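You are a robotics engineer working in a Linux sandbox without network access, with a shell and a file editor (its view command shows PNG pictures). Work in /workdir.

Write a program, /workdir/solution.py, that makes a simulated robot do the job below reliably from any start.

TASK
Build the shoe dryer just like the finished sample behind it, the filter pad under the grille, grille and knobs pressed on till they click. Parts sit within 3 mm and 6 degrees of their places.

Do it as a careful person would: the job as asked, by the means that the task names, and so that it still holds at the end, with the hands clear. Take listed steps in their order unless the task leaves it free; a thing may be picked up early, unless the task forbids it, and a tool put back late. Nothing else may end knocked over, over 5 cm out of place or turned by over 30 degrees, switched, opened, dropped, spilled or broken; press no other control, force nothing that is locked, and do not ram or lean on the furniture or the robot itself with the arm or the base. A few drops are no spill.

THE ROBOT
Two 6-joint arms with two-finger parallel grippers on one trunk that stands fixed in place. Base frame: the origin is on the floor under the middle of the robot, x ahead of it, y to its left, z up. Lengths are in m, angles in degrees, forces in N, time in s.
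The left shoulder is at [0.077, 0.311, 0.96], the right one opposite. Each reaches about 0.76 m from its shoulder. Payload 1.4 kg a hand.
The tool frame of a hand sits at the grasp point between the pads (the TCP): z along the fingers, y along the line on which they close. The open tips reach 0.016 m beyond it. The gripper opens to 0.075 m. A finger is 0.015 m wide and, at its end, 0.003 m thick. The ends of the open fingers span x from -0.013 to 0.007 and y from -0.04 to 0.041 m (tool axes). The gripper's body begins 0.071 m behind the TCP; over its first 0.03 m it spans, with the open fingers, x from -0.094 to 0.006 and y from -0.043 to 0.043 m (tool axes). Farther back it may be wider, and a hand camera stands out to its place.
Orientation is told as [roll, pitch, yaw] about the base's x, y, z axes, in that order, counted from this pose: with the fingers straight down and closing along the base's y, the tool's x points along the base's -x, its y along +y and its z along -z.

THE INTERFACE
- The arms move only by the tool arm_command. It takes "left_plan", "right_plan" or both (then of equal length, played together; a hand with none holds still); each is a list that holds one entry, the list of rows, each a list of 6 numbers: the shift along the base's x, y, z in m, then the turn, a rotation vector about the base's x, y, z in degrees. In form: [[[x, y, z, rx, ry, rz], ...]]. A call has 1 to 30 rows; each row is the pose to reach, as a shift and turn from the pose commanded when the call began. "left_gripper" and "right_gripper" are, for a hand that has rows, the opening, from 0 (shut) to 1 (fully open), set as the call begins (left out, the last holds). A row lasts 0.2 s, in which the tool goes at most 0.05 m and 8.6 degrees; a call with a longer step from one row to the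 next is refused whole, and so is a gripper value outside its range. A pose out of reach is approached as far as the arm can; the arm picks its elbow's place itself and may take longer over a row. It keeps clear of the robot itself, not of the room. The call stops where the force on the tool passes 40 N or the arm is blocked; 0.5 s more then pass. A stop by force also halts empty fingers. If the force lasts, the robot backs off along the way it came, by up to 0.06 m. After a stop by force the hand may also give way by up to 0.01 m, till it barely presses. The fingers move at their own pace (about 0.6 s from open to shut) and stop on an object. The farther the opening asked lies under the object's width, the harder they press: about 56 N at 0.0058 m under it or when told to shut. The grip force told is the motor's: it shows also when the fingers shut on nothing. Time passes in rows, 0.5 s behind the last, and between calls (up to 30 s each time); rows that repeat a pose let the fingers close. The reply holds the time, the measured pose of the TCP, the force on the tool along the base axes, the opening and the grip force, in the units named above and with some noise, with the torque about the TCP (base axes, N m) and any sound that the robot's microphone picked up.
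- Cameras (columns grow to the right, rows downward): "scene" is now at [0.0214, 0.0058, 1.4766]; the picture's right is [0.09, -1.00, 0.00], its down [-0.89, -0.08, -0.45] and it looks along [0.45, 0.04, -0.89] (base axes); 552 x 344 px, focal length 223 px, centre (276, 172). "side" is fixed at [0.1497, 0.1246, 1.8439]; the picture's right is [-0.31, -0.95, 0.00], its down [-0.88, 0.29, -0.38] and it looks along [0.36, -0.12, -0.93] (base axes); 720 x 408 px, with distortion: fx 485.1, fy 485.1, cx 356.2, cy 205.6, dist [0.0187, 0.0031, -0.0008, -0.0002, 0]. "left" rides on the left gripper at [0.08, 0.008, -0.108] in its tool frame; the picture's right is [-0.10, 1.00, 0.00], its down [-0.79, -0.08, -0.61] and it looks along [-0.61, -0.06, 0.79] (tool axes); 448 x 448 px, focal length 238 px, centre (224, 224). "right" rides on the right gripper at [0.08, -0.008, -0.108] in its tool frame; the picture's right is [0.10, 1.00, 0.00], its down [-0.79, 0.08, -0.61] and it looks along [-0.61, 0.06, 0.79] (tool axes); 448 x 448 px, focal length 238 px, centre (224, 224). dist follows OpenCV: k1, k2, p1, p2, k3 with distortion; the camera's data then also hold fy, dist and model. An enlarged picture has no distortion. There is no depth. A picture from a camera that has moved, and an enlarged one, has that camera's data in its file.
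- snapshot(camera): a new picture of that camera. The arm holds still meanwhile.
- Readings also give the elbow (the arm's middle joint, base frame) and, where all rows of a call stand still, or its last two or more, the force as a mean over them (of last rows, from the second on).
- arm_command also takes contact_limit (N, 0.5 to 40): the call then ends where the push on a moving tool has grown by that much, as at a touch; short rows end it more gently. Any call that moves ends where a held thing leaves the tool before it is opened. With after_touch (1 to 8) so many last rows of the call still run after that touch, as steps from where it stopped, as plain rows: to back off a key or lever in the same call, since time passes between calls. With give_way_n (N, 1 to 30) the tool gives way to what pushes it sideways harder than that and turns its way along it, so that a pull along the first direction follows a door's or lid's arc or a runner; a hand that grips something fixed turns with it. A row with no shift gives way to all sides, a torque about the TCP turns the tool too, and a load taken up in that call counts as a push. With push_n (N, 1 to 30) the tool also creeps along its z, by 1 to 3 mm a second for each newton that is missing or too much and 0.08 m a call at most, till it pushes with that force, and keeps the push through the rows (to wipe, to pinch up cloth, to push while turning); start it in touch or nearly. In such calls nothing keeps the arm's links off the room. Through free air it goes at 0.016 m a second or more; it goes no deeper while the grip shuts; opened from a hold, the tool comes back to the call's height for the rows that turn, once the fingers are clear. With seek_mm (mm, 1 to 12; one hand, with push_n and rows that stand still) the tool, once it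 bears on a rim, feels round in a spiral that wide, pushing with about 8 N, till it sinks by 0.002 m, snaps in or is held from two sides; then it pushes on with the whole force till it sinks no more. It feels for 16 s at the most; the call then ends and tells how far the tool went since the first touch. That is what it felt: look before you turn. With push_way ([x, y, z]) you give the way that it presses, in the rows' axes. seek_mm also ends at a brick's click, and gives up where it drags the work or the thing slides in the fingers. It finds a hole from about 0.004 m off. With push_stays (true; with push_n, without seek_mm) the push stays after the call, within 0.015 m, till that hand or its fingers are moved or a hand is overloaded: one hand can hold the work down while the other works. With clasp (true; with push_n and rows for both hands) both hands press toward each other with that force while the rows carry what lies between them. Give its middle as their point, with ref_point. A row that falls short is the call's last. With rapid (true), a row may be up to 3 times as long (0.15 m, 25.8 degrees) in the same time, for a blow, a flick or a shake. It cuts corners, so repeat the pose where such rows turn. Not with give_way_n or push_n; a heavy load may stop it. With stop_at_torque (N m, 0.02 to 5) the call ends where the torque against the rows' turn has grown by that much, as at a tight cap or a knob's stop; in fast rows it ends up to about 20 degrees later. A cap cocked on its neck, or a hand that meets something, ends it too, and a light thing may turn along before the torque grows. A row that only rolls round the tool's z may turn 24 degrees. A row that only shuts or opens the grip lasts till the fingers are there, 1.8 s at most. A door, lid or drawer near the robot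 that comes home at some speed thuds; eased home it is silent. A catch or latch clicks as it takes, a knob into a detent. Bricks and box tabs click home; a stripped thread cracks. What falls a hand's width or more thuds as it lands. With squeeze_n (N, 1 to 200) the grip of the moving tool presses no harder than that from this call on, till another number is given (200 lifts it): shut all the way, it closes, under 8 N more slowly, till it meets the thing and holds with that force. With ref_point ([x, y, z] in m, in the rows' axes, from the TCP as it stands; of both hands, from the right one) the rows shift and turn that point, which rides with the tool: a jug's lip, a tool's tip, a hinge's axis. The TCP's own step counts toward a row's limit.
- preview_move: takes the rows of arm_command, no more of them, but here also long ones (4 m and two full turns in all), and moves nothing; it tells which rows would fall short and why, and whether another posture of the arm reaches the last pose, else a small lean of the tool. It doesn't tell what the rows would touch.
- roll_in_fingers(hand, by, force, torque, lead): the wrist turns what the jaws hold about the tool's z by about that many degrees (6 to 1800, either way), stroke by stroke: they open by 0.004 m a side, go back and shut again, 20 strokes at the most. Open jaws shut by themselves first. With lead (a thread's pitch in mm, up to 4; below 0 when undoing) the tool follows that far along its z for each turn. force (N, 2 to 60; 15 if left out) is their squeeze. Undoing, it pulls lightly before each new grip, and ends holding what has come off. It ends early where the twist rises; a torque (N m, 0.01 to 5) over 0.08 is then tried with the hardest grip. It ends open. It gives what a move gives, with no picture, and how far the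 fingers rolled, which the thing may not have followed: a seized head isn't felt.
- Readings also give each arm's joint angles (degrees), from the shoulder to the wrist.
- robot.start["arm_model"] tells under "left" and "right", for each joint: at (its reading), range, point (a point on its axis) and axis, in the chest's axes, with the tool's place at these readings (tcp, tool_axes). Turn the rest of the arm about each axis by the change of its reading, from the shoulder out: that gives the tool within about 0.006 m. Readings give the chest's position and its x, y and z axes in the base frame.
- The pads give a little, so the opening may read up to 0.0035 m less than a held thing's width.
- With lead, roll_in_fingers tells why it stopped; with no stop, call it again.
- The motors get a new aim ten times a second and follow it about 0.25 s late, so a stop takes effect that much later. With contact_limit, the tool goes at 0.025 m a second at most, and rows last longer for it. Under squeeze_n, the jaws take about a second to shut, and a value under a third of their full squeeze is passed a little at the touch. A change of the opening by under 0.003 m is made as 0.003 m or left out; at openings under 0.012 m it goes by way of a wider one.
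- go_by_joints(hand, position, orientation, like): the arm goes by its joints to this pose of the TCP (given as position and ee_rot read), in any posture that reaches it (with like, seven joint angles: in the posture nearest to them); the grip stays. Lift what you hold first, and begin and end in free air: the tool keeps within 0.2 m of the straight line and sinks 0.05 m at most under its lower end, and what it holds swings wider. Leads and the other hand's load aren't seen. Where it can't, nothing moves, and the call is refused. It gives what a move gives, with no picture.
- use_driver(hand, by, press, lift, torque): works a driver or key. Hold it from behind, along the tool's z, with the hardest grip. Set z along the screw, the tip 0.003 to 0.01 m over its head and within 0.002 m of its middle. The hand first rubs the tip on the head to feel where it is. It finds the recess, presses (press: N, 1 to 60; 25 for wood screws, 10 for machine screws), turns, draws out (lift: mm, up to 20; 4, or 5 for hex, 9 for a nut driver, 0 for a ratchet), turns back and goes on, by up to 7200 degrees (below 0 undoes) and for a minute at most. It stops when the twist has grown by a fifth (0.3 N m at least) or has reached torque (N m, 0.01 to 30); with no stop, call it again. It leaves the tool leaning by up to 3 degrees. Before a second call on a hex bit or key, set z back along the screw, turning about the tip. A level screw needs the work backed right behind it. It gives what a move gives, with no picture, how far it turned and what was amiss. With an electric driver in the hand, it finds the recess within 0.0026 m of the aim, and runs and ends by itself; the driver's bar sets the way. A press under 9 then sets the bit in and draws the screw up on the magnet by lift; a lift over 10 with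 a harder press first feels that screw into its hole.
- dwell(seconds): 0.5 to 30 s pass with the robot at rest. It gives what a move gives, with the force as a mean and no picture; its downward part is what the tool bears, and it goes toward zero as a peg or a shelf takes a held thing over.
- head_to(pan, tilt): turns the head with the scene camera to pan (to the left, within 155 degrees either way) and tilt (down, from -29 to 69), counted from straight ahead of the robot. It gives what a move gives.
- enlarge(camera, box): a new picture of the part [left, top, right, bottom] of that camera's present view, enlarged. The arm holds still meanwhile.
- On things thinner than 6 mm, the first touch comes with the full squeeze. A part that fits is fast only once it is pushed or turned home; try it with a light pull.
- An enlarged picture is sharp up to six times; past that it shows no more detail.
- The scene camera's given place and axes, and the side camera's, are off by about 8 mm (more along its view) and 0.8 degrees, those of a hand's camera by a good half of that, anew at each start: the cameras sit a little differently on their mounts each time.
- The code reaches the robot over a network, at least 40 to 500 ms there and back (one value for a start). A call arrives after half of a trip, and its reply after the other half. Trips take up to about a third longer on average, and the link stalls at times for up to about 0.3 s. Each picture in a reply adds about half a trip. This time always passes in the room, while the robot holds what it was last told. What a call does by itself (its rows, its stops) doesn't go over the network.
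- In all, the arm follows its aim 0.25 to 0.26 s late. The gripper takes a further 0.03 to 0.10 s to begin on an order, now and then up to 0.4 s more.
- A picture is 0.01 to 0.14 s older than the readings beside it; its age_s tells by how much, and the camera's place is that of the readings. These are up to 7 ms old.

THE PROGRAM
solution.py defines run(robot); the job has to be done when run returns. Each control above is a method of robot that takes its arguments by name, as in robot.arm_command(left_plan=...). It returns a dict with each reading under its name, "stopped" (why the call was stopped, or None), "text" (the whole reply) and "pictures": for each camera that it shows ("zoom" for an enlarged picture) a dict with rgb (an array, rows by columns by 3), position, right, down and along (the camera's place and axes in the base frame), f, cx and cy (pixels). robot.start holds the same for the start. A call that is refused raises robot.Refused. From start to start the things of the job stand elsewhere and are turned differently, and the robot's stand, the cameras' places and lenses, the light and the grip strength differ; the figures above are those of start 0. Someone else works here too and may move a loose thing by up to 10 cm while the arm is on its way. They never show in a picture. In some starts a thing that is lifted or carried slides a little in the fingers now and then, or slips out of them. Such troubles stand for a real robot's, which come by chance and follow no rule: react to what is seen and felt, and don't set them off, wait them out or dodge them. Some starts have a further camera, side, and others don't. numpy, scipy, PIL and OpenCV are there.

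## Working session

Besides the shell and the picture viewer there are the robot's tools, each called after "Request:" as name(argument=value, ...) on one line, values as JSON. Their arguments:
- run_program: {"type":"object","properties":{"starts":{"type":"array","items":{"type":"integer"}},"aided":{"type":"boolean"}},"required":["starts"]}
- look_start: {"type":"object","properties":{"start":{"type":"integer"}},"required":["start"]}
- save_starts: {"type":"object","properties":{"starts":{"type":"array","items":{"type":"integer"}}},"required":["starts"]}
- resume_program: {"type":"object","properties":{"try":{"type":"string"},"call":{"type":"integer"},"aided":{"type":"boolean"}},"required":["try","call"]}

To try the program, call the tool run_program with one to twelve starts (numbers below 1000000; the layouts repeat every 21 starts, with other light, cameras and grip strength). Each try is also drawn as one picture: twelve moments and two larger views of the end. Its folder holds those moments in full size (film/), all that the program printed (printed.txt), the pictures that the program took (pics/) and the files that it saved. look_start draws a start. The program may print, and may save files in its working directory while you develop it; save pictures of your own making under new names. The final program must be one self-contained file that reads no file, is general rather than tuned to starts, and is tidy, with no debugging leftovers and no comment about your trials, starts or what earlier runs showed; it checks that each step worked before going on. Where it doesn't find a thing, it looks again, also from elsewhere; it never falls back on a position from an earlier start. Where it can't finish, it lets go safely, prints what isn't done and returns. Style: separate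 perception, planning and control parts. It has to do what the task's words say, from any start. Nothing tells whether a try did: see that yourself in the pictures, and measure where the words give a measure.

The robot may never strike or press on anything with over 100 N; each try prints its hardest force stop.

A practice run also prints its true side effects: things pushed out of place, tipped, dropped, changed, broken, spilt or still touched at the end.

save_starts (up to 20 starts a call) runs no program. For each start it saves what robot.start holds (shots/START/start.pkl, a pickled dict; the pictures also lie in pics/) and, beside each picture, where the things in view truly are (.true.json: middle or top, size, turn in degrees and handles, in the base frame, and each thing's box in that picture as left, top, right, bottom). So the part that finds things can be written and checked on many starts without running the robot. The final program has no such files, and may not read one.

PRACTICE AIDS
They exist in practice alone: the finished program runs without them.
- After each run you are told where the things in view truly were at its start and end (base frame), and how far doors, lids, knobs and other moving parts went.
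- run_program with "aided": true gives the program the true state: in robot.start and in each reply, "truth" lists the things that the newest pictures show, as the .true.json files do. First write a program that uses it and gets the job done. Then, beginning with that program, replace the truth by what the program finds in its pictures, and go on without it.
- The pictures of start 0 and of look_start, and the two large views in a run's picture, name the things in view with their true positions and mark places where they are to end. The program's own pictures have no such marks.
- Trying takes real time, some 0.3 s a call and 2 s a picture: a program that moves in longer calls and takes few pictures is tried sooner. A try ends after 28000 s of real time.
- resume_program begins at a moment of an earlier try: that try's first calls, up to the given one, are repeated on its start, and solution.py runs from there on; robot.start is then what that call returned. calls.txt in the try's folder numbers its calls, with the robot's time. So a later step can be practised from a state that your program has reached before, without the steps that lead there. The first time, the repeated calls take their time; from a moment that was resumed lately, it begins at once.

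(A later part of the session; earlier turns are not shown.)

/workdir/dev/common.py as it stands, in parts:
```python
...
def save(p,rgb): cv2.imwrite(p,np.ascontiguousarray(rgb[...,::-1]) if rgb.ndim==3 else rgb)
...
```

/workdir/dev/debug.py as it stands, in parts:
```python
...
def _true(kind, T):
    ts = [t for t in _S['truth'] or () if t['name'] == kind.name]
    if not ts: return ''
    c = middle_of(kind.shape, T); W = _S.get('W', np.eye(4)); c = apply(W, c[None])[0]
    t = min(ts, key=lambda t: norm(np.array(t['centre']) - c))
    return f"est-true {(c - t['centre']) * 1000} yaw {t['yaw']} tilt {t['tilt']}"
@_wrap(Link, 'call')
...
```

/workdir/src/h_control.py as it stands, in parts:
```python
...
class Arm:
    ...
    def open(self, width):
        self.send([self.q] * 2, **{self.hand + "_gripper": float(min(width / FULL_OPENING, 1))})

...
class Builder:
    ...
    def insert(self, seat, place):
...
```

```bash
cd /workdir; wc runs/016_start0/printed.txt; sed -e 's/est-true/e/; s/ yaw / y/; s/ tilt / t/; s/  */ /g' runs/016_start0/printed.txt | head -135
```

```text
  305  6631 34060 runs/016_start0/printed.txt
[8] base [511.2 42.8 793.4] -90.13057616899641 [('heat ', 48, 1), ('timer', 98, 1), ('cedar', 0, 1), ('short', 31, 1), ('short', 93, 1), ('mitte', 31, 1), ('mitte', 93, 1), ('long ', -93, 1), ('long ', -31, 1), ('shoe ', -93, 1), ('shoe ', -31, 1)] [102.5 99.9 97.8]
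[14] search: missing 13 found 13 still []
[14] true base? [519.7 29.8 790. ] [ 0.3 0.2 -0. -0. 0. -0. ]
[36] calib left 7 res [0.4 0.6 0.6 0.1 0.1 0.1] [ 0.2 0.4 0.1 -3.8 -0.8 5.3 0.3 -0.1 0. -22.9 10.9 9.8 0.2 -0. 0.1 -5.3 2. -0.9 0.6 -0.1 0.3] [103. 100.1 97. ]
[59] calib right 7 res [0.2 0.3 0.4 0.1 0. 0.2] [ -0.5 0.7 -0.3 -1.3 0.6 -3.3 0.2 0.2 0.1 -17.5 16.8 3.6 -0.3 -0.2 -0.2 1.1 -0.3 -3.7 -0.4 -0. -0.2] [103.1 99.3 97.8]
[59] == filter pad left seat cost 1.5 w 60 t10>10 from [386.2 -20.5 743.4] to [479.6 112.9 773.4] t=177 real=125
[64] look 0.74 moved [-1.3 1. 0.3 0.1 0.2 1.7] e [-1.2 0.5 0.3] y-42.0 t0 tool err 
[66] look 0.69 moved [-0.8 -0.6 0.1 0. 0.1 -1.5] e [-2. -0.1 0.5] y-42.0 t0 tool err [-2.3 -1.6 -2.3 0.2 0.3 -1.6]
[70] look 0.67 moved [ 0.1 0.1 0.1 0. 0. -0.1] e [-1.8 -0. 0.6] y-42.0 t0 tool err [-0. 1.9 -2.1 0.2 0.1 -0. ]
[73] hold 0.88 [-0.6 -0.4 -4.1 -0.3 -0.8 0.4] w 0.0598
[78] seat 0.89 [-0.9 0.1 35.4 -0.2 -1.1 -0.3] dhold [ 0.2 0.1 -0.1 -1.4] e [0.2 0.1 0.5] y90.0 t1
[84] seat 0.88 [ 1.1 -1.6 28.4 -0.2 -0.7 -0.1] dhold [ 0. 0. 0. -0.2] e [0.3 0.4 0.5] y90.0 t1
[90] seat 0.86 [ 0.2 -0.1 25.3 -0.1 -0.6 0.1] dhold [ 0. 0. 0. -0.5] e [ 0.4 -0.1 0.4] y90.0 t2
[91] lower 25.3 19:10.0/3N True [ 0.2 -0.4]
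[94] seat 0.63/0.79 [-0.3 -0.9 16.6 -0.2 12.2 0. ] dhold [-2.2 -0.6 -0.2 12.9] e [ 0.9 -0.9 1.4] y90.0 t2
[99] seat 0.82 [-5.5 0.3 34.9 0.2 8.2 -0.1] dhold [ 3.9 -0.7 -3.4 -4.7] e [-2.9 -0.8 4.9] y90.0 t2
[105] seat 0.82 [ 2.7 -1.1 27.1 0. -1.9 -0.1] dhold [-0.5 0.4 0.7 -1.4] e [-2.3 -1.1 3.1] y90.0 t7
[111] seat 0.87 [-0. 1.2 23.2 -0. -2.6 0.3] dhold [-1.1 0.6 2. -3. ] e [-1.1 0.2 1.3] y90.0 t4
[117] seat 0.89 [ 2.8 0.4 21.6 0.2 -1.3 -0.2] dhold [-0.2 0.1 0.3 -1.1] e [-0.1 -0.6 0.7] y90.0 t2
[123] seat 0.87 [-1.1 -0.3 25.4 -0. -2.4 -0. ] dhold [ 0.1 -0. 0. -1. ] e [-0.2 -0.3 1.4] y90.0 t2
[129] seat 0.89 [-1.5 0.5 23.4 0. -0.4 -0.2] dhold [ 0.1 0. 0. -0.6] e [-0.3 -0.6 1.5] y90.0 t1
[135] seat 0.88 [ 1.1 0.6 23.4 0.1 -0.2 -0. ] dhold [-0.1 -0. 0.1 0.1] e [-0.7 -0.4 0.5] y90.0 t1
[141] seat 0.88 [ 0.6 -0.6 24.1 0.3 -0.4 -0.3] dhold [ 0. 0. -0. -0.] e [-0.1 0.3 1.2] y90.0 t1
[142] lower 24.1 15:8.2/3N True [-1.1 0.4]
[145] seat 0.79 [ 1. -0.7 14.7 0.2 0.6 -0.4] dhold [-1.3 -0.5 1.5 0.8] e [ 1.4 -0.7 -0.2] y90.0 t1
[150] left 0.93 [ 1.9 -0.3 -1.6 -0. -0. 0.2] dhold False e [ 2.2 -0.3 -1.6] y90.0 t0
[155] == filter grille left seat cost 1.7 w 44 t10>10 from [375.7 77.9 743.4] to [479.6 112.9 793.4] t=308 real=219
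[159] look 0.78 moved [-1.2 1.2 0.4 0. 0.3 0.1] e [-0.7 0.9 0.3] y-172.0 t0 tool err 
[161] look 0.68 moved [ 3.7 0.7 -1.2 -0.4 2.1 -0.3] e [ 3.1 1.7 -1. ] y-172.0 t0 tool err [ 4.2 2.6 -4.6 -0.2 2.4 -0.2]
[165] look 0.66 moved [-0.6 -0.5 0.3 -0.2 0.5 -0.2] e [ 2.5 1.2 -0.7] y-172.0 t0 tool err [-0.8 -0.5 1.3 -0.3 0.3 -0.4]
[168] hold 0.54/0.65 [ 2.7 -0.4 -0.9 -0.1 -2.4 0.1] w 0.0432
[173] seat 0.77 [ 0.7 -0.6 30.3 -0.1 0.1 -0.1] dhold [-0.3 -0.1 0.1 -0.1] e [0. 0.4 1.2] y90.0 t0
[179] seat 0.68/0.68 [-0.1 -1.6 8.8 -0.1 -0.3 -0.2] dhold [ 0. -0. -0.3 -0.1] e [0.2 0.4 0.7] y90.0 t1
[185] seat 0.66/0.65 [ 0.7 0.7 8.1 -1.4 0.2 -0.1] dhold [ 0.1 -0.1 -0.7 -1.5] e [ 0. -0.1 1. ] y90.0 t0
[191] seat 0.77 [-0.2 0. 4.9 0.2 -0. 0. ] dhold [0. 0.1 0.8 1.7] e [ 0.1 -0. 0.8] y90.0 t0
[194] !! ['heard: snap'] None
[195] lower 4.9 19:3.4/7N 31:4.0/10N 44:5.3/14N 14:4.1/3N True [-0.2 -0.5]
[198] seat 0.79 [-0.3 0.2 0.9 0.1 0.1 0.3] dhold [ 0. 0. -0.1 0.1] e [0. 0.2 0.8] y90.0 t0
[203] left 0.80 [-0.1 0.2 1.2 0.3 -0.1 0.5] dhold False e [0.2 0.1 1.1] y90.0 t0
[208] == heat knob right seat cost 1.5 w 28 t20>20 from [367.2 152.2 743.4] to [479.4 -5.1 794.4] t=387 real=278
[213] look 0.92 moved [-0.7 3.6 2. 0.2 0.1 -0.4] e [0. 3.6 2. ] y-58.0 t0 tool err 
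[215] look 0.88 moved [-1. 0.1 0.5 0.1 0.1 -0.4] e [-1. 3.7 2.5] y-58.0 t0 tool err [-1.3 0.9 -1.8 0.2 -0.1 -0.5]
[217] look 0.88 moved [ 0. 0.1 -0.2 0. 0. -0.2] e [-1. 3.7 2.3] y-58.0 t0 tool err [-1.2 -1.2 -0.8 -0.1 0. -0.2]
[220] hold 0.97 [-1.2 -0.4 -1.7 -0.2 0.1 0.1] w 0.0269
[225] seat 0.88 [-0.2 0.8 39.3 -0.2 0.1 -0.3] dhold [-0.1 0.1 -0.3 -0.1] e [ 1.1 -0.2 0.3] y-161.0 t0
[231] seat 0.85 [ 0.4 0.6 18.4 0.2 -0.2 0.2] dhold [ 0.1 0. -0.1 0.1] e [ 0.7 -0.4 0.4] y-161.0 t1
[237] seat 0.86 [ 1.8 -1. 18.3 0.1 -0.2 -0. ] dhold [ 0. -0. -0. 0.] e [ 0.1 -0. 0.3] y-161.0 t1
[243] seat 0.88 [-0.9 -1. 12.1 0.1 0. 0.1] dhold [ 0. 0. -0. 0.] e [ 0.4 -0. 0.1] y-161.0 t0
[249] seat 0.86 [ 1.2 1.1 17.8 0.2 -0.1 0.1] dhold [-0. -0. 0. 0.] e [0.4 0. 0.8] y-161.0 t1
[255] seat 0.87 [-1.7 0.6 12.4 0.2 -0.2 -0.1] dhold [ 0. 0. -0. -0.] e [ 0.5 -0.4 0.4] y-161.0 t1
[261] seat 0.87 [-0.1 0.5 14.3 0.1 0.1 0.2] dhold [ 0. 0. 0. -0.] e [ 0.2 -0.5 0.3] y-161.0 t0
[265] !! ['heard: snap'] None
[266] lower 14.3 28:13.7/6N 40:14.2/10N 53:14.7/14N 66:16.4/18N 25:14.4/0N True [ 0.1 -0.4]
[269] seat 0.87 [-0.1 -0. 0.5 0.2 -0.2 0.6] dhold [ 0. -0.1 -0. 0.3] e [ 0.2 -0. 0.5] y-160.0 t1
[274] left 0.89 [-0.2 0.1 0.6 -0.2 0.6 -0. ] dhold False e [0.2 0.1 0.6] y-160.0 t0
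[279] == timer knob right seat cost 1.4 w 28 t0>0 from [ 329.7 -150.2 743.4] to [479.3 -55.1 794.4] t=489 real=358
[283] look 0.89 moved [-0.4 0.3 -0.1 -0.2 0.4 -0.5] e [-0.4 -0.1 -0.1] y-98.0 t0 tool err 
[285] look 0.90 moved [-0. 0.7 -0.4 -0. 0.3 -0.8] e [-0.3 0.6 -0.4] y-98.0 t0 tool err [-2.4 0.5 -3.4 -0.2 1. -1.1]
[289] look 0.90 moved [ 0.4 -0.7 0.1 0. 0.1 0.1] e [ 0. -0.1 -0.3] y-98.0 t0 tool err [ 1.7 -0.5 0.6 0.1 -0.3 0.3]
[292] hold 0.88 [-0.3 -0.3 -0.2 0. -0.1 0. ] w 0.0269
[297] seat 0.85 [ 0.8 1.1 43. -0.2 -0.3 -0.3] dhold [ 0.2 -0.1 -0.7 -0.1] e [ 0. 0.1 -0. ] y-172.0 t1
[303] seat 0.86 [ 0.8 0.2 19.7 0.2 -0.2 0.1] dhold [ 0. -0. 0. 0.1] e [ 0.1 0.2 -0.3] y-172.0 t1
[309] seat 0.86 [ 1.6 0.1 15.8 0.1 -0.2 -0.1] dhold [ 0. -0. -0. -0.1] e [-0.1 0.1 -0.2] y-172.0 t0
[315] seat 0.87 [-1.8 1.8 15.4 0. -0. 0. ] dhold [-0. 0. 0. -0.] e [ 0.5 -0.2 0.4] y-172.0 t0
[321] seat 0.87 [ 0.1 -1. 12. -0.1 -0.1 -0. ] dhold [ 0. -0. -0. 0.] e [ 0.4 -0. 0. ] y-172.0 t0
[327] seat 0.85 [ 0.2 -0.5 17.3 -0.2 0.1 -0.1] dhold [-0. -0. 0. -0.] e [ 0.5 -0.5 0.3] y-172.0 t0
[330] !! ['heard: snap'] None
[331] lower 17.3 32:16.7/6N 44:17.3/12N 57:18.8/14N 29:17.8/2N True [-0.7 0.6]
[334] seat 0.88 [-0.2 -0.1 0.2 1. 0.3 -0.2] dhold [ 0.1 0. -0.1 -0. ] e [ 0.2 -0.3 0.2] y-172.0 t1
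[339] left 0.85 [-0.1 -0.1 0.2 0.2 0.2 -0. ] dhold False e [ 0.2 -0.1 0.2] y-172.0 t0
[344] == cedar block right seat cost 1.3 w 28 t30>30 from [ 599.9 -257.9 743.5] to [479.5 42.9 773.4] t=582 real=433
[348] look 0.88 moved [ 1. -2.5 -1.1 0.1 -0. -5.8] e [ 0.3 -2. -0.6] y17.0 t0 tool err 
[350] look 0.99 moved [-0.6 0.3 0.4 -0.4 -0.5 -2.7] e [-0.4 -1.6 -0.2] y17.0 t0 tool err [-0. 2.9 -1.6 -0.6 -0.6 -2.8]
[354] look 0.96 moved [-0.5 0.3 0.6 0.1 -0.3 -0.6] e [-1. -1.3 0.4] y17.0 t0 tool err [-0.8 -0.6 0.2 0.5 -0.3 -0.7]
[357] hold 0.96 [ 0.7 -0.4 -0.7 -0.2 0.9 -0.2] w 0.0272
[362] seat 0.87 [-0.8 -1.5 50.7 0.8 0.1 -0.1] dhold [ 0.6 0. -0.2 -0.9] e [ 0.6 -1.8 1.2] y90.0 t1
[368] seat 0.94 [ 1.1 2. 29.9 0.7 0. 0.1] dhold [ 0.2 0. -0.2 -0.6] e [ 0.4 -1.3 1.4] y90.0 t1
[374] seat 0.91 [ 0.7 -0.3 23.5 -0.1 0. 0.1] dhold [-0.1 0. -0. 0. ] e [ 0. -1.3 1. ] y90.0 t2
[380] seat 0.92 [-0.2 0.9 24.5 0.5 -0.1 0.1] dhold [ 0.1 0. -0. -0.3] e [ 0. -1.3 1. ] y90.0 t2
[386] seat 0.94 [-0.5 -0.4 22.6 -0.1 0.2 0.2] dhold [-0.2 0. 0.2 0.3] e [-0.1 -0.4 1.1] y90.0 t2
[388] lower 22.6 37:22.7/5N 33:22.5/4N True [-0.3 0.5]
[391] seat 0.79 [-0.3 -0.9 1.4 0.1 0.2 0.2] dhold [ 0.3 -0. -0.2 0.1] e [ 0. -0.9 0.9] y90.0 t2
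[396] left 0.95 [-0.3 0.2 1. 0.7 0.4 -0.4] dhold False e [ 0.1 -0.1 1.5] y89.0 t0
[401] == short duct right seat cost 1.2 w 32 t35>35 from [ 548.8 -352. 743.4] to [541.3 11.7 773.4] t=666 real=493
[405] look 0.96 moved [-0.4 -4.2 0.9 -0.7 0.5 -2.1] e [ 0.5 -2.4 0.8] y82.0 t0 tool err 
[407] look 0.90 moved [ 0. 0.2 0. -0. 0.2 -0.2] e [ 0.6 -2.2 0.8] y82.0 t0 tool err [ 1.1 0.8 -1.8 -0.1 0.1 -0.3]
[409] look 0.91 moved [ 0.1 0.7 0. -0. 0.1 0. ] e [ 0.8 -1.5 0.8] y82.0 t0 tool err [-0.1 1. -0.6 -0.1 0.3 0. ]
[412] hold 0.87 [ 0.5 -0.2 -0.8 -0.3 -0. 0.4] w 0.0313
[417] seat 0.90 [ 1.7 -1.3 46.2 -0.2 -0.1 0.2] dhold [ 0.2 -0. 0.1 -0.2] e [-0.2 -0.1 0.2] y90.0 t1
[423] seat 0.90 [ 1. 1.3 29.2 0.2 0. -0.1] dhold [ 0. -0. -0. 0.1] e [0.3 0.2 0.2] y90.0 t1
[429] seat 0.85 [-0.6 -1.8 22.2 -0.2 0. 0.1] dhold [-0.1 0. 0.1 -0. ] e [0.6 0.4 0.2] y90.0 t1
[435] seat 0.89 [ 1.7 1.2 28.7 0.1 -0.3 0. ] dhold [ 0.1 -0. -0.1 0. ] e [0.6 0.1 0.7] y90.0 t1
[441] seat 0.88 [-0.2 0.7 21.9 0. -0.1 -0. ] dhold [-0.1 -0. 0.1 -0.1] e [ 0.9 -0.4 -0.1] y90.0 t1
[443] lower 21.9 37:22.0/6N 32:22.0/3N True [ 0.2 -0.3]
[446] seat 0.88 [-0.6 0.2 0.5 -0.1 -0.1 -0.1] dhold [ 0.4 -0.1 -0.3 0.3] e [-0.4 0.3 0.5] y90.0 t1
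[451] left 0.92 [-0.2 0.2 0.2 -0.1 0.5 -0.3] dhold False e [0.4 0.3 0.2] y90.0 t0
[456] == short duct left seat cost 1.4 w 32 t45>45 from [509.4 243.9 743.4] to [541.2 -50.3 773.4] t=744 real=548
[460] look 0.92 moved [-0.6 1.1 0.2 -0.1 0.5 2.6] e [0.5 1.2 0.2] y-39.0 t0 tool err 
[462] look 0.88 moved [-0.1 0.4 -0.2 -0. 0.1 0.6] e [ 0.5 1.6 -0. ] y-39.0 t0 tool err [ 2. 1.2 -2.1 -0.3 -0.3 0.7]
[466] look 0.88 moved [-0.2 -0. 0.1 -0.1 0.1 0.1] e [0.4 1.6 0.1] y-39.0 t0 tool err [-3.1 0. -1.2 -0.1 1. 0.1]
[469] hold 0.88 [-2. -0.3 -0.2 -0.7 -0.6 0.8] w 0.0313
[474] seat 0.82 [-1.2 1.3 47.9 0.4 0.5 -0.4] dhold [-0.3 -0.1 0.2 0.2] e [ 0.4 -0. -0.1] y-91.0 t0
[480] seat 0.83 [ 0.6 -1.1 30.7 -0.4 0. 0.1] dhold [ 0.1 -0. -0.1 0.2] e [ 0.8 0.3 -0.3] y-90.0 t1
[486] seat 0.71/0.73 [-3.3 -0.5 21.3 0. 2. -0.1] dhold [ 0.8 -0.1 -0.4 1.8] e [-0.5 0.5 -0.7] y-90.0 t1
[492] seat 0.78 [ 3.4 0.7 27.8 -0.2 -1.6 -0.1] dhold [-1.1 0.1 0.7 -1.3] e [ 1.3 -0.2 -0.2] y-90.0 t3
[498] seat 0.72/0.77 [-2. -0.3 20.8 -0.1 -0.3 -0.2] dhold [ 0.5 -0. -0.3 1.1] e [-0.1 -0.3 -0.2] y-90.0 t3
[504] seat 0.78 [ 1.2 -0.1 25.1 -0. -1.2 -0.1] dhold [-0.6 0. 0.4 -0.9] e [ 1.5 -0.1 0.1] y-90.0 t3
[510] seat 0.78 [ 1.8 -1.3 28.8 -0.5 -1.9 -0.2] dhold [ 0.1 -0. -0.1 -0.3] e [ 1.4 0.1 -0.2] y-90.0 t3
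[516] seat 0.74/0.79 [-0.9 0.6 19.2 -0.5 -1.4 -0.1] dhold [ 0.1 0. -0.1 0.4] e [ 1.1 -0. 0.1] y-90.0 t3
Trying again: the short duct can't be lined up with its seat.
[520] hold 0.86 [-0.2 -0. 0.2 0. -0.8 -0. ] w 0.0309
[531] == short duct right seat cost 1.1 w 32 t25>25 from [ 394.9 -118.3 743.4] to [541.2 -50.3 773.4] t=865 real=635
[535] look 0.95 moved [ 0.6 -1.5 0.6 -0.2 0.2 0.6] e [ 0.9 -1.7 0.6] y-180.0 t0 tool err 
[537] look 0.95 moved [-0.2 0.8 0. -0.4 0. 0.1] e [ 0.6 -0.6 0.6] y-180.0 t0 tool err [-0.4 1.4 -4.4 -0.7 0.1 -0. ]
[539] look 0.93 moved [ 0.3 0.3 0. -0. -0. -0.1] e [ 0.9 -0.3 0.6] y-180.0 t0 tool err [ 2.6 0.9 2.5 0.1 -0.4 -0.2]
[542] hold 0.92 [-0.6 -0.3 0.3 0.4 -0.1 -0.1] w 0.0313
[547] seat 0.89 [-1.9 0.5 48.1 -0.1 0.4 0. ] dhold [-0.2 -0. 0.2 0.2] e [0.6 0.6 0.1] y90.0 t0
[553] seat 0.89 [-0.9 0.4 25.6 0.1 -0. -0.1] dhold [ 0.1 -0. -0.2 -0.1] e [0.3 0.4 0.6] y90.0 t1
[559] seat 0.88 [ 1.4 -1.2 26.4 0.1 -0.2 -0.1] dhold [-0.1 0. 0.1 -0.1] e [ 0.4 -0.3 0.4] y90.0 t1
[565] seat 0.89 [ 0.5 1.4 23.3 0. -0.5 -0.1] dhold [ 0.1 -0. -0. 0.1] e [0.4 0.4 0.3] y90.0 t1
[571] seat 0.88 [-1.2 0.3 24.6 0.2 -0.2 0. ] dhold [-0. 0. 0. -0.] e [0.8 0.2 0.6] y90.0 t1
[577] seat 0.86 [ 0.2 -1. 22.9 0.2 -0.2 -0. ] dhold [ 0.1 -0. -0.1 0. ] e [ 0.2 -0.2 -0.1] y90.0 t1
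[583] seat 0.88 [ 1.9 1.3 27.4 0.1 -0.5 -0.1] dhold [-0.1 -0. 0.1 -0. ] e [0.8 0.2 0.4] y90.0 t1
[589] seat 0.86 [-1.5 0.1 22.9 0.4 -0.3 0.1] dhold [ 0.1 -0. -0.1 -0. ] e [ 0.4 -0.2 -0.1] y90.0 t1
Trying again: the short duct can't be lined up with its seat.
[593] hold 0.83 [-0.2 0.1 0.2 -0.1 0.1 -0.1] w 0.0309
[604] == short duct right seat cost 1.1 w 32 t25>25 from [ 395.1 -114.4 743.4] to [541.2 -50.3 773.4] t=975 real=714
[608] look 0.99 moved [-0. -1.5 0.5 -0.2 0.4 -0.3] e [ 0.5 -0.8 0.5] y120.0 t0 tool err 
[610] look 0.94 moved [-0.1 0.8 -0.3 -0.1 0.3 0.3] e [0.6 0.1 0.2] y120.0 t0 tool err [ 0.1 0.8 -2.2 -0.2 0.4 0.1]
[612] look 0.94 moved [ 0.2 0.6 -0.1 -0. 0.1 0.1] e [0.8 0.7 0.1] y120.0 t0 tool err [ 0.7 1.3 1.6 0. -0.1 0.1]
[615] hold 0.83 [-0.1 -0.2 -0. -0.4 0.1 0.2] w 0.0309
[620] seat 0.85 [-1.9 0.2 47.4 0. 0.4 -0.1] dhold [ 0.1 -0. -0.4 -0.1] e [0.6 0.2 0.4] y90.0 t0
[626] seat 0.84 [ 1. -0.1 25.3 0. -0.2 0.1] dhold [ 0.1 -0. -0.1 0.2] e [ 0. -0.1 0.3] y90.0 t1
[632] seat 0.87 [ 0.7 0.8 27.2 0.1 -0.3 0.1] dhold [-0.1 0. 0. -0.3] e [ 0.6 -0.3 0.2] y90.0 t1
[638] seat 0.85 [-0.8 -1. 20.5 0. -0.9 0.2] dhold [-0. 0.1 -0.4 -0.8] e [ 0.7 -0. 0.5] y90.0 t1
```

```bash
cd /workdir && sed -e 's/est-true/e/; s/ yaw / y/; s/ tilt / t/; s/  */ /g' runs/016_start0/printed.txt | tail -n +136 | grep -v "^\[[0-9]*\] seat 0.[789][0-9] " | cut -c1-170; sed -n 418,430p runs/016_start0/calls.txt | cut -c1-300; du -sh runs/016_start0; df -h /workdir | tail -1
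```

```text
[652] lower 22.8 36:23.2/5N 31:22.9/2N True [0.2 0.1]
[660] left 0.91 [ 0. 0.2 0.3 -0.2 0.2 -0.1] dhold False e [0.4 0.4 0.3] y90.0 t0
[665] == mitten nozzle right seat cost 1.3 w 42 t40>40 from [ 462.7 -182.6 743.4] to [541.3 11.7 853.4] t=1059 real=776
[669] look 0.97 moved [ 0.6 -0.5 -0.2 -0.2 0. -3.4] e [ 0.7 0.1 -0.2] y73.0 t0 tool err 
[671] look 0.85 moved [-0.1 -1.4 -0.1 -0.1 0.1 -0.6] e [ 0.7 -1.2 -0.3] y73.0 t0 tool err [ 1.8 -1.9 -0.5 -0.2 -0.3 -1.2]
[674] hold 0.86 [ 1.1 -0.3 -0.6 0.4 0.4 0.1] w 0.0405
[687] lower 18.5 29:18.5/4N 24:18.3/0N True [1.2 0. ]
[695] left 0.91 [ 1. 0.2 0.1 0.2 -0.5 -0.5] dhold False e [ 0.6 -0.3 0.1] y90.0 t0
[700] == mitten nozzle left seat cost 1.7 w 42 t50>50 from [619. 253.4 743.4] to [541.2 -50.3 853.4] t=1113 real=810
[704] look 0.94 moved [ 0.2 -0.3 -0.3 -0. -0. 2.3] e [ 0.5 0.5 -0.3] y59.0 t0 tool err 
[706] look 0.87 moved [-0.3 -1. -0.3 0. 0.1 -0. ] e [ 0.3 -0.5 -0.6] y59.0 t0 tool err [ 1.2 -1.3 -0. 0.1 -0.4 0.1]
[709] hold 0.84 [ 0.8 -0.5 0.5 -0.1 1.2 0. ] w 0.0408
Trying again: the mitten nozzle can't be lined up with its seat.
[760] hold 0.82 [ 0.1 -0. -0.4 0. -1.6 0.1] w 0.0405
[772] == mitten nozzle right seat cost 1.3 w 42 t30>30 from [ 455. -156.8 743.4] to [541.2 -50.3 853.4] t=1226 real=885
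[776] look 0.94 moved [ 0.9 -0.7 0.1 -0.4 0.1 0.2] e [ 1.2 -0.3 0.1] y30.0 t0 tool err 
[778] look 0.91 moved [-0.1 -0. 0.2 -0.1 0. -0.1] e [ 1.1 -0.3 0.3] y30.0 t0 tool err [-0.3 -0.6 -4.2 -0.3 0.3 -0.1]
[780] look 0.90 moved [-0.2 0.1 -0.1 -0. -0. -0.4] e [ 0.8 -0.1 0.2] y30.0 t0 tool err [ 2. 0.7 3.4 0.2 -0.6 -0.6]
[784] look 0.91 moved [-0.2 0.1 -0.1 -0. 0. 0.4] e [ 1.6 -1. 0.1] y30.0 t0 tool err [-3.9 -1.1 -2.4 -0.2 0.6 0.8]
[788] look 0.90 moved [ 0. -0.1 0.1 0.1 -0. -0.2] e [ 1.6 -1.2 0.2] y30.0 t0 tool err [-0.4 -1.2 -1.1 0.1 0.2 -0.4]
[791] hold 0.88 [ 0. -0.2 -1.3 0.4 -0.1 0.1] w 0.0405
Trying again: the mitten nozzle can't be lined up with its seat.
[842] hold 0.89 [-0.2 0. 0.3 -0.1 0.2 -0.1] w 0.0405
[853] search: missing 1 found [('shoe nozzle', [434.0, -191.0, 754.0], np.float64(0.6))] still []
[853] == mitten nozzle right seat cost 1.3 w 42 t30>30 from [ 453.5 -155.5 743.4] to [541.2 -50.3 853.4] t=1351 real=961
[857] look 0.94 moved [ 0.6 -0.2 0.2 -0.4 0.2 0.4] e [0.5 0.6 0.2] y30.0 t0 tool err 
[859] look 0.91 moved [ 0.5 -1.3 -0.2 -0.1 -0. -0.1] e [ 0.9 -0.7 0.1] y30.0 t0 tool err [-0.3 -3. -4.1 -0.3 0.4 -0.2]
[863] look 0.91 moved [ 0.1 -0. 0.1 0. -0. 0. ] e [ 1. -0.7 0.2] y30.0 t0 tool err [-0.4 1. 1. 0.1 -0.1 0. ]
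[866] hold 0.88 [ 0.2 -0.3 -1.3 0.2 -0.2 0.1] w 0.0405
[885] lower 19.6 28:19.9/5N 23:19.8/-0N True [ 0.7 -0.2]
[893] left 0.95 [ 1. 0.3 0.3 0.2 -0.3 -0.4] dhold False e [ 0.2 -0.1 0.3] y90.0 t0
[898] == long duct left seat cost 1.1 w 32 t30>30 from [523.5 498.9 743.4] to [541.6 135.7 773.4] t=1420 real=1007
[902] look 0.94 moved [ 0.3 -0.6 0.9 0.1 0.3 -1. ] e [1. 0.4 0.8] y52.0 t0 tool err 
[904] look 0.91 moved [-0.6 0.1 -0.1 0.1 0.1 0.3] e [0.6 0.3 0.8] y52.0 t0 tool err [-1.2 -1. -5.6 0.1 0.6 0.1]
[906] look 0.90 moved [-0. 0.6 -0.1 -0. -0. 0.4] e [0.6 1. 0.7] y52.0 t0 tool err [-0.6 1.7 1.3 -0.2 -0.1 0.6]
[909] hold 0.85 [-1.3 -0.4 -0.6 -0.3 -0.1 0.1] w 0.0309
[940] lower 25.6 41:25.9/7N 36:25.8/4N True [0.1 0.2]
[948] left 0.93 [ 0.4 0.2 0.4 0.2 0. -0.1] dhold False e [ 0.7 -0.1 0.4] y90.0 t0
[953] == long duct left seat cost 2.2 w 24 t60>60 from [ 333.8 -315.4 743.4] to [541.5 73.7 773.4] t=1502 real=1066
[958] look 0.79 moved [-0.7 -3.6 1.7 -0.7 0.2 -5.8] e [-0. -3.5 1.7] y-67.0 t0 tool err 
[960] look 0.90 moved [ 1. 1.2 -0.2 0. -0. 1.1] e [ 1. -2.3 1.5] y-67.0 t0 tool err [ 2.8 0.5 -5.1 0.1 0.3 0.7]
[964] look 0.87 moved [-2.8 -2.9 0.2 -0.3 -0. -0.9] e [-1.9 -4.9 1.7] y-67.0 t0 tool err [-4.9 -3. 2.6 -0.3 -0.3 -0.4]
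[968] look 0.88 moved [-0.2 1.4 -0.1 0. -0. -0.1] e [-2.1 -3.5 1.6] y-67.0 t0 tool err [-1.2 2.6 -1.1 0.2 0.1 -0. ]
[971] hold 0.85 [ 0.1 -0.4 -0.7 0. 0.7 -0.2] w 0.0231
[983] seat 0.63/0.63 [ 0.7 -0.7 26.5 0. -0.7 -0.2] dhold [-1. -0.1 1.1 -0.1] e [0.1 0.3 0.5] y-90.0 t1
[989] seat 0.62/0.62 [ 1.2 1.2 27.3 -0.1 -0.5 0.1] dhold [ 0.6 0.2 -0.8 -0.1] e [ 0.9 -0.7 -0.7] y-90.0 t1
[995] seat 0.59/0.37 [ 2.7 0.2 23.4 -0.1 -1. 0.4] dhold [ 0.3 0.3 -0.4 -0. ] e [ 0.7 0.3 -0.6] y-90.0 t1
[1001] seat 0.61/0.29 [-4.4 -1.8 20.7 -0.3 0.3 0.5] dhold [-0.3 -0.5 0.6 -0.1] e [ 0.1 -0.4 -0.4] y-90.0 t1
[1007] seat 0.59/0.34 [ 1.3 0.5 25.5 -0.1 -0.2 0.5] dhold [ 0.1 0.2 -0.2 0.1] e [ 0.3 -0.3 -0.5] y-90.0 t1
[1013] seat 0.59/0.50 [ 1. -0.1 24.6 -0.2 -0.4 0.4] dhold [-0.2 -0. 0.3 0. ] e [ 0.7 0.2 -0.4] y-90.0 t1
[1019] seat 0.59/0.56 [ 0.9 -0.8 24.9 -0.2 -0.8 0. ] dhold [-0.2 -0.1 0.2 0. ] e [ 1.1 -0.6 -0.1] y-90.0 t1
Trying again: the long duct can't be lined up with its seat.
[1023] hold 0.90 [-0.6 -0.1 0.6 -0.1 -0. 0.1] w 0.0231
[1034] == long duct left seat cost 1.5 w 32 t35>35 from [360.1 58. 743.4] to [541.5 73.7 773.4] t=1637 real=1153
[1038] look 0.95 moved [ 0.4 1.1 0.8 0.1 0.4 -0.6] e [0.8 0.8 0.8] y-60.0 t0 tool err 
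[1040] look 0.93 moved [-0.3 0.2 -0. -0.1 0.3 0.8] e [0.7 1.1 0.8] y-60.0 t0 tool err [ 0.4 0.3 -3. 0.1 0.6 0.5]
[1042] look 0.91 moved [ 0. -0. 0.1 0. 0. 0.4] e [0.8 1. 0.9] y-60.0 t0 tool err [ 1.4 -1.7 3.2 -0.5 -0.3 0.7]
[1046] look 0.94 moved [ 0.3 0.2 -0.1 -0. -0. -0.6] e [1. 1.3 0.8] y-60.0 t0 tool err [-1.2 4.2 -3.2 0.5 0.4 -0.8]
[1050] look 0.93 moved [-0.1 -0.3 -0.2 0. 0. 0.4] e [1. 1. 0.6] y-60.0 t0 tool err [ 0.6 -2.6 -1.3 -0.1 0.1 0.6]
[1053] hold 0.81 [-2.2 -0.5 -0.9 1. -0.2 -0.9] w 0.0316
[1090] lower 24.9 41:24.9/6N 36:24.7/3N True [0.3 1. ]
[1098] left 0.93 [ 0.2 -0.3 0.3 0.2 0.2 -0. ] dhold False e [ 0.6 -0.5 0.3] y-90.0 t0
[1103] == shoe nozzle left table cost 2.1 w 34 t15>15 from [558.2 361.3 743.5] to [411.9 373.5 743.4] t=1737 real=1255
[1107] look 0.93 moved [ 0.9 -0. 0.5 0.2 -0.1 -1.9] e [1.6 0.3 0.4] y89.0 t0 tool err 
[1109] look 0.91 moved [ 0.4 0.7 -0.3 -0. 0.1 -0. ] e [2. 1. 0.1] y89.0 t0 tool err [ 1.3 -0.1 -1.8 -0.1 -0.3 -0.2]
[1111] look 0.91 moved [-0.2 -0.2 0.2 0. 0. 0. ] e [1.8 0.8 0.3] y89.0 t0 tool err [-1.6 -0.6 -1. -0.2 0.3 0.1]
[1114] hold 0.88 [ 0.3 -0.6 0.3 -0.2 0.2 -0. ] w 0.0333
[1117] hold 0.84 [-0.1 0.1 0.1 -0. -0.1 0.1] w 0.0333
[1126] == shoe nozzle left seat cost 1.1 w 34 t30>30 from [413.5 376.7 743.4] to [541.6 135.7 893.4] t=1808 real=1314
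[1130] look 0.88 moved [ 0.5 1.3 1.8 0.2 0.4 -0.5] e [0. 1.4 1.6] y0.0 t0 tool err 
[1132] look 0.84 moved [ 0. 0.1 -0.1 0.2 0.1 0.1] e [0.1 1.4 1.4] y0.0 t0 tool err [-0.7 0.9 -2. 0.4 0.4 0.4]
[1134] look 0.71 moved [ 0.1 -5.1 -0.5 0.2 0. 0.6] e [ 0.4 -3.7 0.9] y0.0 t0 tool err [ 2.3 -4.6 1.4 0.4 -0.6 0.7]
[1138] look 0.74 moved [ 0.1 9.5 -2.8 1.3 0. -0.5] e [ 0.4 5.2 -2.2] y0.0 t0 tool err [-3. 8. -5.9 0.9 0.7 -0.7]
[1142] look 0.65 moved [-0.2 -4.5 -0.3 0.3 -0. -0.2] e [ 0.1 0.7 -2.6] y0.0 t0 tool err [ 0.4 -3.8 0.2 0.2 -0.2 -0. ]
[1145] hold 0.49/0.47 [-0.1 -0.4 1.4 -0.2 -1. -0.1] w 0.0333
[1150] seat 0.49/0.58 [-3.8 -0.5 47.7 0.1 10.9 -0. ] dhold [-6.4 -0.3 -1.3 10.8] e [ 2.2 -0.8 1.2] y-90.0 t3
[1156] seat 0.56/0.55 [-0.9 -0. 21.1 0. -0.5 -0.3] dhold [ 0.2 0. -0.3 -0.1] e [ 0.8 -0.1 1. ] y-91.0 t8
[1162] seat 0.54/0.84 [ 3.1 -1. 20.5 -0.2 -7.8 -0.1] dhold [ 1.1 0.1 -0.7 -7.6] e [ 1.1 0. -0.1] y-90.0 t8
[1176] lower 16.3 26:16.1/2N 21:16.3/0N True [1.2 0.6]
[1184] left 0.89 [ 1.5 0.4 -0.4 0.2 0.6 0.4] dhold False e [ 1. -0.3 -0.4] y-90.0 t0
[1189] == shoe nozzle right table cost 2.4 w 34 t-1>55 from [ 433.8 -190.9 754.1] to [371.8 292.6 743.4] t=1923 real=1405
[1193] look 0.80 moved [ 0.5 -2. 0.2 -0.1 0.1 1.1] e [ 1.5 -1.6 0.2] y28.0 t56 tool err 
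[1195] look 0.95 moved [ 0.5 -0.5 -0.2 0. 0.1 -0. ] e [ 2. -2.1 -0. ] y28.0 t56 tool err [-2.8 -1.1 -3.6 -0.2 0.4 0.5]
[1199] look 0.95 moved [-0.3 0.6 -0.1 0.1 0. 0. ] e [ 1.7 -1.5 -0.2] y28.0 t56 tool err [ 1.7 1.3 -1.4 0.3 0.2 -0.3]
[1202] hold 0.88 [-0.1 -0.3 -1. -0.2 -0.5 0.4] w 0.033
[1206] hold 0.85 [ 0.1 0.2 -0.7 0.1 -0.8 -0.2] w 0.033
[1216] == shoe nozzle left seat cost 1.2 w 34 t35>35 from [372.4 292.8 743.4] to [541.5 73.7 893.4] t=1995 real=1442
[1220] look 0.67 moved [-0.5 -2.6 1.4 -0.3 0.5 -0.3] e [-1.6 -1.3 1.2] y180.0 t0 tool err 
[1222] look 0.71 moved [ 0.5 -0.1 -0.3 -0.1 0.1 -0.1] e [-1.1 -1.4 0.9] y180.0 t0 tool err [-0.4 -1.1 -1.5 -0.2 0.4 -0.1]
[1225] hold 0.85 [ 0.2 -0.5 -1. 0.2 0.1 -0.2] w 0.0333
[1262] lower 18.7 29:17.8/3N 23:17.7/1N True [ 4.3 -0.8]
[1314] lower 17.4 25:17.1/5N 20:16.8/0N True [ 2.7 -0.3]
[1322] left 0.56 [ 2.3 -0.1 -2.8 0.2 7.2 0.3] dhold False e [ 4.9 0.1 -1.8] y-90.0 t0
Trying again: the shoe nozzle doesn't sit right.
[1327] == shoe nozzle left seat cost 1.4 w 34 t33>40 from [543.7 73.1 890.6] to [541.5 73.7 893.4] t=2143 real=1561
[1331] look 0.71 moved [-4.4 0.3 1.9 -0.2 -1.7 0.1] e [-0.2 0.5 -0.1] y-90.0 t0 tool err 
[1333] look 0.64 moved [ 4.2 1.3 -0.7 0. -0.8 0.7] e [ 3.7 1.7 -1. ] y-90.0 t0 tool err [ 4.3 3.7 -1.4 0.3 -0.9 1. ]
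[1337] look 0.60 moved [-4.5 -1.1 -0.8 -0.2 0.9 -2.1] e [-0.4 1. -1.7] y-90.0 t0 tool err [-5. -1.3 -5.8 -0.3 1.7 -2.3]
[1341] look 0.63 moved [ 1.4 0.6 0.4 -0.1 -0.5 1.3] e [ 0.8 1.5 -1.3] y-90.0 t0 tool err [ 2.8 0.7 1.2 -0.3 -0.7 1.1]
[1344] hold 0.46/0.84 [-2.1 -0.6 -2.4 -0.5 -5. 0. ] w 0.0333
[1381] lower 20.0 29:20.4/3N 24:20.2/2N True [ 3.1 -1. ]
[1389] left 0.84 [ 0.9 -0. 0.2 -0.1 0.3 -0.1] dhold False e [ 0.7 -0.7 0.1] y-90.0 t0
[1394] end t=2238 real=1632
The shoe dryer is built.
418 698.5 s arm_command
419 701.3 s arm_command
420 703.3 s arm_command
421 703.6 s snapshot
422 704.0 s enlarge
423 704.4 s enlarge
424 706.2 s arm_command
425 708.9 s arm_command
426 710.7 s arm_command
427 711.0 s snapshot
428 711.5 s enlarge
429 711.9 s enlarge
430 713.6 s arm_command
198M	runs/016_start0
/dev/vda        252G  2.3G   79G   3% /
```

```bash
cd /workdir && cat dev/common.py | head -40; ls runs/016_start0/pics | grep -v json | awk -F_ '{print $2}' | sort | uniq -c; ls runs/016_start0/pics | grep -v json | sed -n '385,470p' | tr '\n' ' '; ls runs/016_start0/*.jpg | sed 's/.*\///' | tr '\n' ' ' | grep -o 'd0[78][0-9]*_[a-z]*' | tr '\n' ' '
```

```text
import json,glob,pickle,numpy as np,cv2
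def truth(s):
    seen={}
    for f in glob.glob(f'/workdir/shots/{s}/pics/*.true.json'):
        for t in json.load(open(f))['things']:
            seen[(t['name'],tuple(t.get('centre',t.get('top',[]))))]=t
    return list(seen.values())
def start(s): return pickle.load(open(f'/workdir/shots/{s}/start.pkl','rb'))
def save(p,rgb): cv2.imwrite(p,np.ascontiguousarray(rgb[...,::-1]) if rgb.ndim==3 else rgb)
def montage(ims,cols,size=None):
    if size: ims=[cv2.resize(i,size,interpolation=cv2.INTER_AREA if i.shape[1]>size[0] else cv2.INTER_CUBIC) for i in ims]
    h=max(i.shape[0] for i in ims);w=max(i.shape[1] for i in ims)
    rows=(len(ims)+cols-1)//cols
    M=np.zeros((rows*h,cols*w,3),np.uint8)
    for k,i in enumerate(ims): M[k//cols*h:k//cols*h+i.shape[0],k%cols*w:k%cols*w+i.shape[1]]=i
    return M
def runlog(n):
    d=glob.glob(f'/workdir/runs/{n:03d}_*')[0]
    return pickle.load(open(glob.glob(d+'/**/log.pkl',recursive=True)[0],'rb'))
def rlog(n,s): return pickle.load(open(f'/workdir/runs/{n:03d}_start{s}/log.pkl','rb'))
     99 left.png
     72 right.png
      3 scene.png
      1 side.png
    497 zoom.png
382_zoom.png 387_zoom.png 389_zoom.png 393_zoom.png 396_zoom.png 400_right.png 401_zoom.png 402_zoom.png 406_right.png 407_zoom.png 408_zoom.png 412_right.png 413_zoom.png 414_zoom.png 418_right.png 419_zoom.png 420_zoom.png 424_right.png 425_zoom.png 426_zoom.png 430_right.png 431_zoom.png 432_zoom.png 435_right.png 436_zoom.png 437_zoom.png 439_zoom.png 440_zoom.png 441_zoom.png 442_zoom.png 446_zoom.png 448_zoom.png 450_zoom.png 454_zoom.png 457_right.png 458_zoom.png 459_zoom.png 463_right.png 464_zoom.png 465_zoom.png 469_right.png 470_zoom.png 471_zoom.png 475_right.png 476_zoom.png 477_zoom.png 482_right.png 483_zoom.png 484_zoom.png 487_right.png 488_zoom.png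 489_zoom.png 492_right.png 493_zoom.png 494_zoom.png 496_zoom.png 497_zoom.png 498_zoom.png 499_zoom.png 503_zoom.png 505_zoom.png 510_zoom.png 513_zoom.png 516_left.png 517_zoom.png 518_zoom.png 522_left.png 523_zoom.png 524_zoom.png 528_left.png 529_zoom.png 530_zoom.png 535_left.png 536_zoom.png 537_zoom.png 541_left.png 542_zoom.png 543_zoom.png 547_left.png 548_zoom.png 549_zoom.png 553_left.png 554_zoom.png 555_zoom.png 559_left.png 560_zoom.png d0704_look d0706_look d0709_hold d0714_seat d0720_seat d0726_seat d0732_seat d0738_seat d0744_seat d0750_seat d0756_seat d0760_hold d0776_look d0778_look d0780_look d0784_look d0788_look d0791_hold d0796_seat d0802_seat d0808_seat d0814_seat d0820_seat d0826_seat d0832_seat d0838_seat d0842_hold d0853_search d0857_look d0859_look d0863_look d0866_hold d0871_seat d0877_seat d0883_seat d0888_seat d0893_seat 
```

```bash
cd /workdir && cat runs/016_start0/pics/400_right.json | head -c 900; echo; ls runs/016_start0/pics | grep -v json | sort -n | tail -3; grep -n -E "snapshot|enlarge" runs/016_start0/calls.txt | wc -l; head -20 runs/016_start0/calls.txt | tr '\n' ';'; ls runs/016_start0/pics | grep -v json | sort -n | head -30 | tr '\n' ' '
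```

```text
{"position": [0.4902, -0.0989, 0.9215], "right": [-0.9993, -0.0361, -0.0133], "down": [-0.0261, 0.3801, 0.9246], "along": [-0.0283, 0.9243, -0.3807], "f": 238.5, "cx": 224.0, "cy": 224.0, "age_s": 0.027}
1456_zoom.png
1457_zoom.png
1458_zoom.png
668
1 3.7 s arm_command;2 7.1 s arm_command;3 7.4 s snapshot;4 9.8 s head_to;5 10.1 s snapshot;6 10.5 s enlarge;7 11.0 s enlarge;8 13.3 s enlarge;9 16.4 s arm_command;10 17.8 s arm_command;11 18.1 s enlarge;12 18.5 s enlarge;13 18.9 s enlarge;14 19.4 s enlarge;15 54.3 s arm_command;16 57.1 s arm_command;17 57.4 s snapshot;18 61.9 s arm_command;19 64.7 s arm_command;20 65.0 s snapshot;000_left.png 000_right.png 000_scene.png 000_side.png 004_scene.png 006_scene.png 007_zoom.png 008_zoom.png 009_zoom.png 013_zoom.png 014_zoom.png 015_zoom.png 016_zoom.png 020_left.png 024_left.png 028_left.png 032_left.png 036_left.png 040_left.png 044_left.png 050_right.png 054_right.png 059_right.png 063_right.png 067_right.png 071_right.png 074_right.png 082_zoom.png 084_zoom.png 089_zoom.png 
```

```bash
cd /workdir && cat >> dev/common.py <<'E'
def pics(run):
    "call number -> picture path"
    d=glob.glob(f'/workdir/runs/{run}*')[0]
    calls=[int(l.split()[0]) for l in open(d+'/calls.txt') if l.split()[-1] in('snapshot','enlarge')]
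    fs=sorted((f for f in glob.glob(d+'/pics/*.png') if not f.split('/')[-1].startswith('000_')),key=lambda f:int(f.split('/')[-1].split('_')[0]))
    return dict(zip(calls,fs))
def load(f): return cv2.imread(f)[...,::-1].copy()
def label(im,t): im=np.ascontiguousarray(im); cv2.putText(im,str(t),(4,16),0,.55,(255,255,0),2); return im
E
cat > dev/show.py <<'E'
import sys; sys.path.insert(0,'/workdir/dev')
from common import *
# show.py run cols height items...   item: call number, a-b range, or dNNNN debug picture
run,cols,h=sys.argv[1],int(sys.argv[2]),int(sys.argv[3]); P=pics(run); d=glob.glob(f'/workdir/runs/{run}*')[0]; ims=[]
for it in sys.argv[4:]:
    if it[0]=='d': fs=[(it,f) for f in glob.glob(f'{d}/d{int(it[1:]):04d}_*.jpg')]
    else:
        a,b=(it.split('-')*2)[:2] if '-' not in it else it.split('-'); fs=[(c,P[c]) for c in range(int(a),int(b)+1) if c in P]
    for c,f in fs:
        im=load(f); k=h/im.shape[0]; ims.append(label(cv2.resize(im,None,fx=k,fy=k,interpolation=cv2.INTER_AREA),'   '*4*(it[0]=='d')+str(c)))
rows=[np.hstack(ims[i:i+cols]) for i in range(0,len(ims),cols)]; W=max(r.shape[1] for r in rows)
save('/workdir/v/a.png',np.vstack([np.pad(r,((0,0),(0,W-r.shape[1]),(0,0))) for r in rows])); print(len(ims),W)
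E
python3 dev/show.py 016 4 220 768-771 776 778 780 784 788 791 842 850-853
```

```text
14 1279
```

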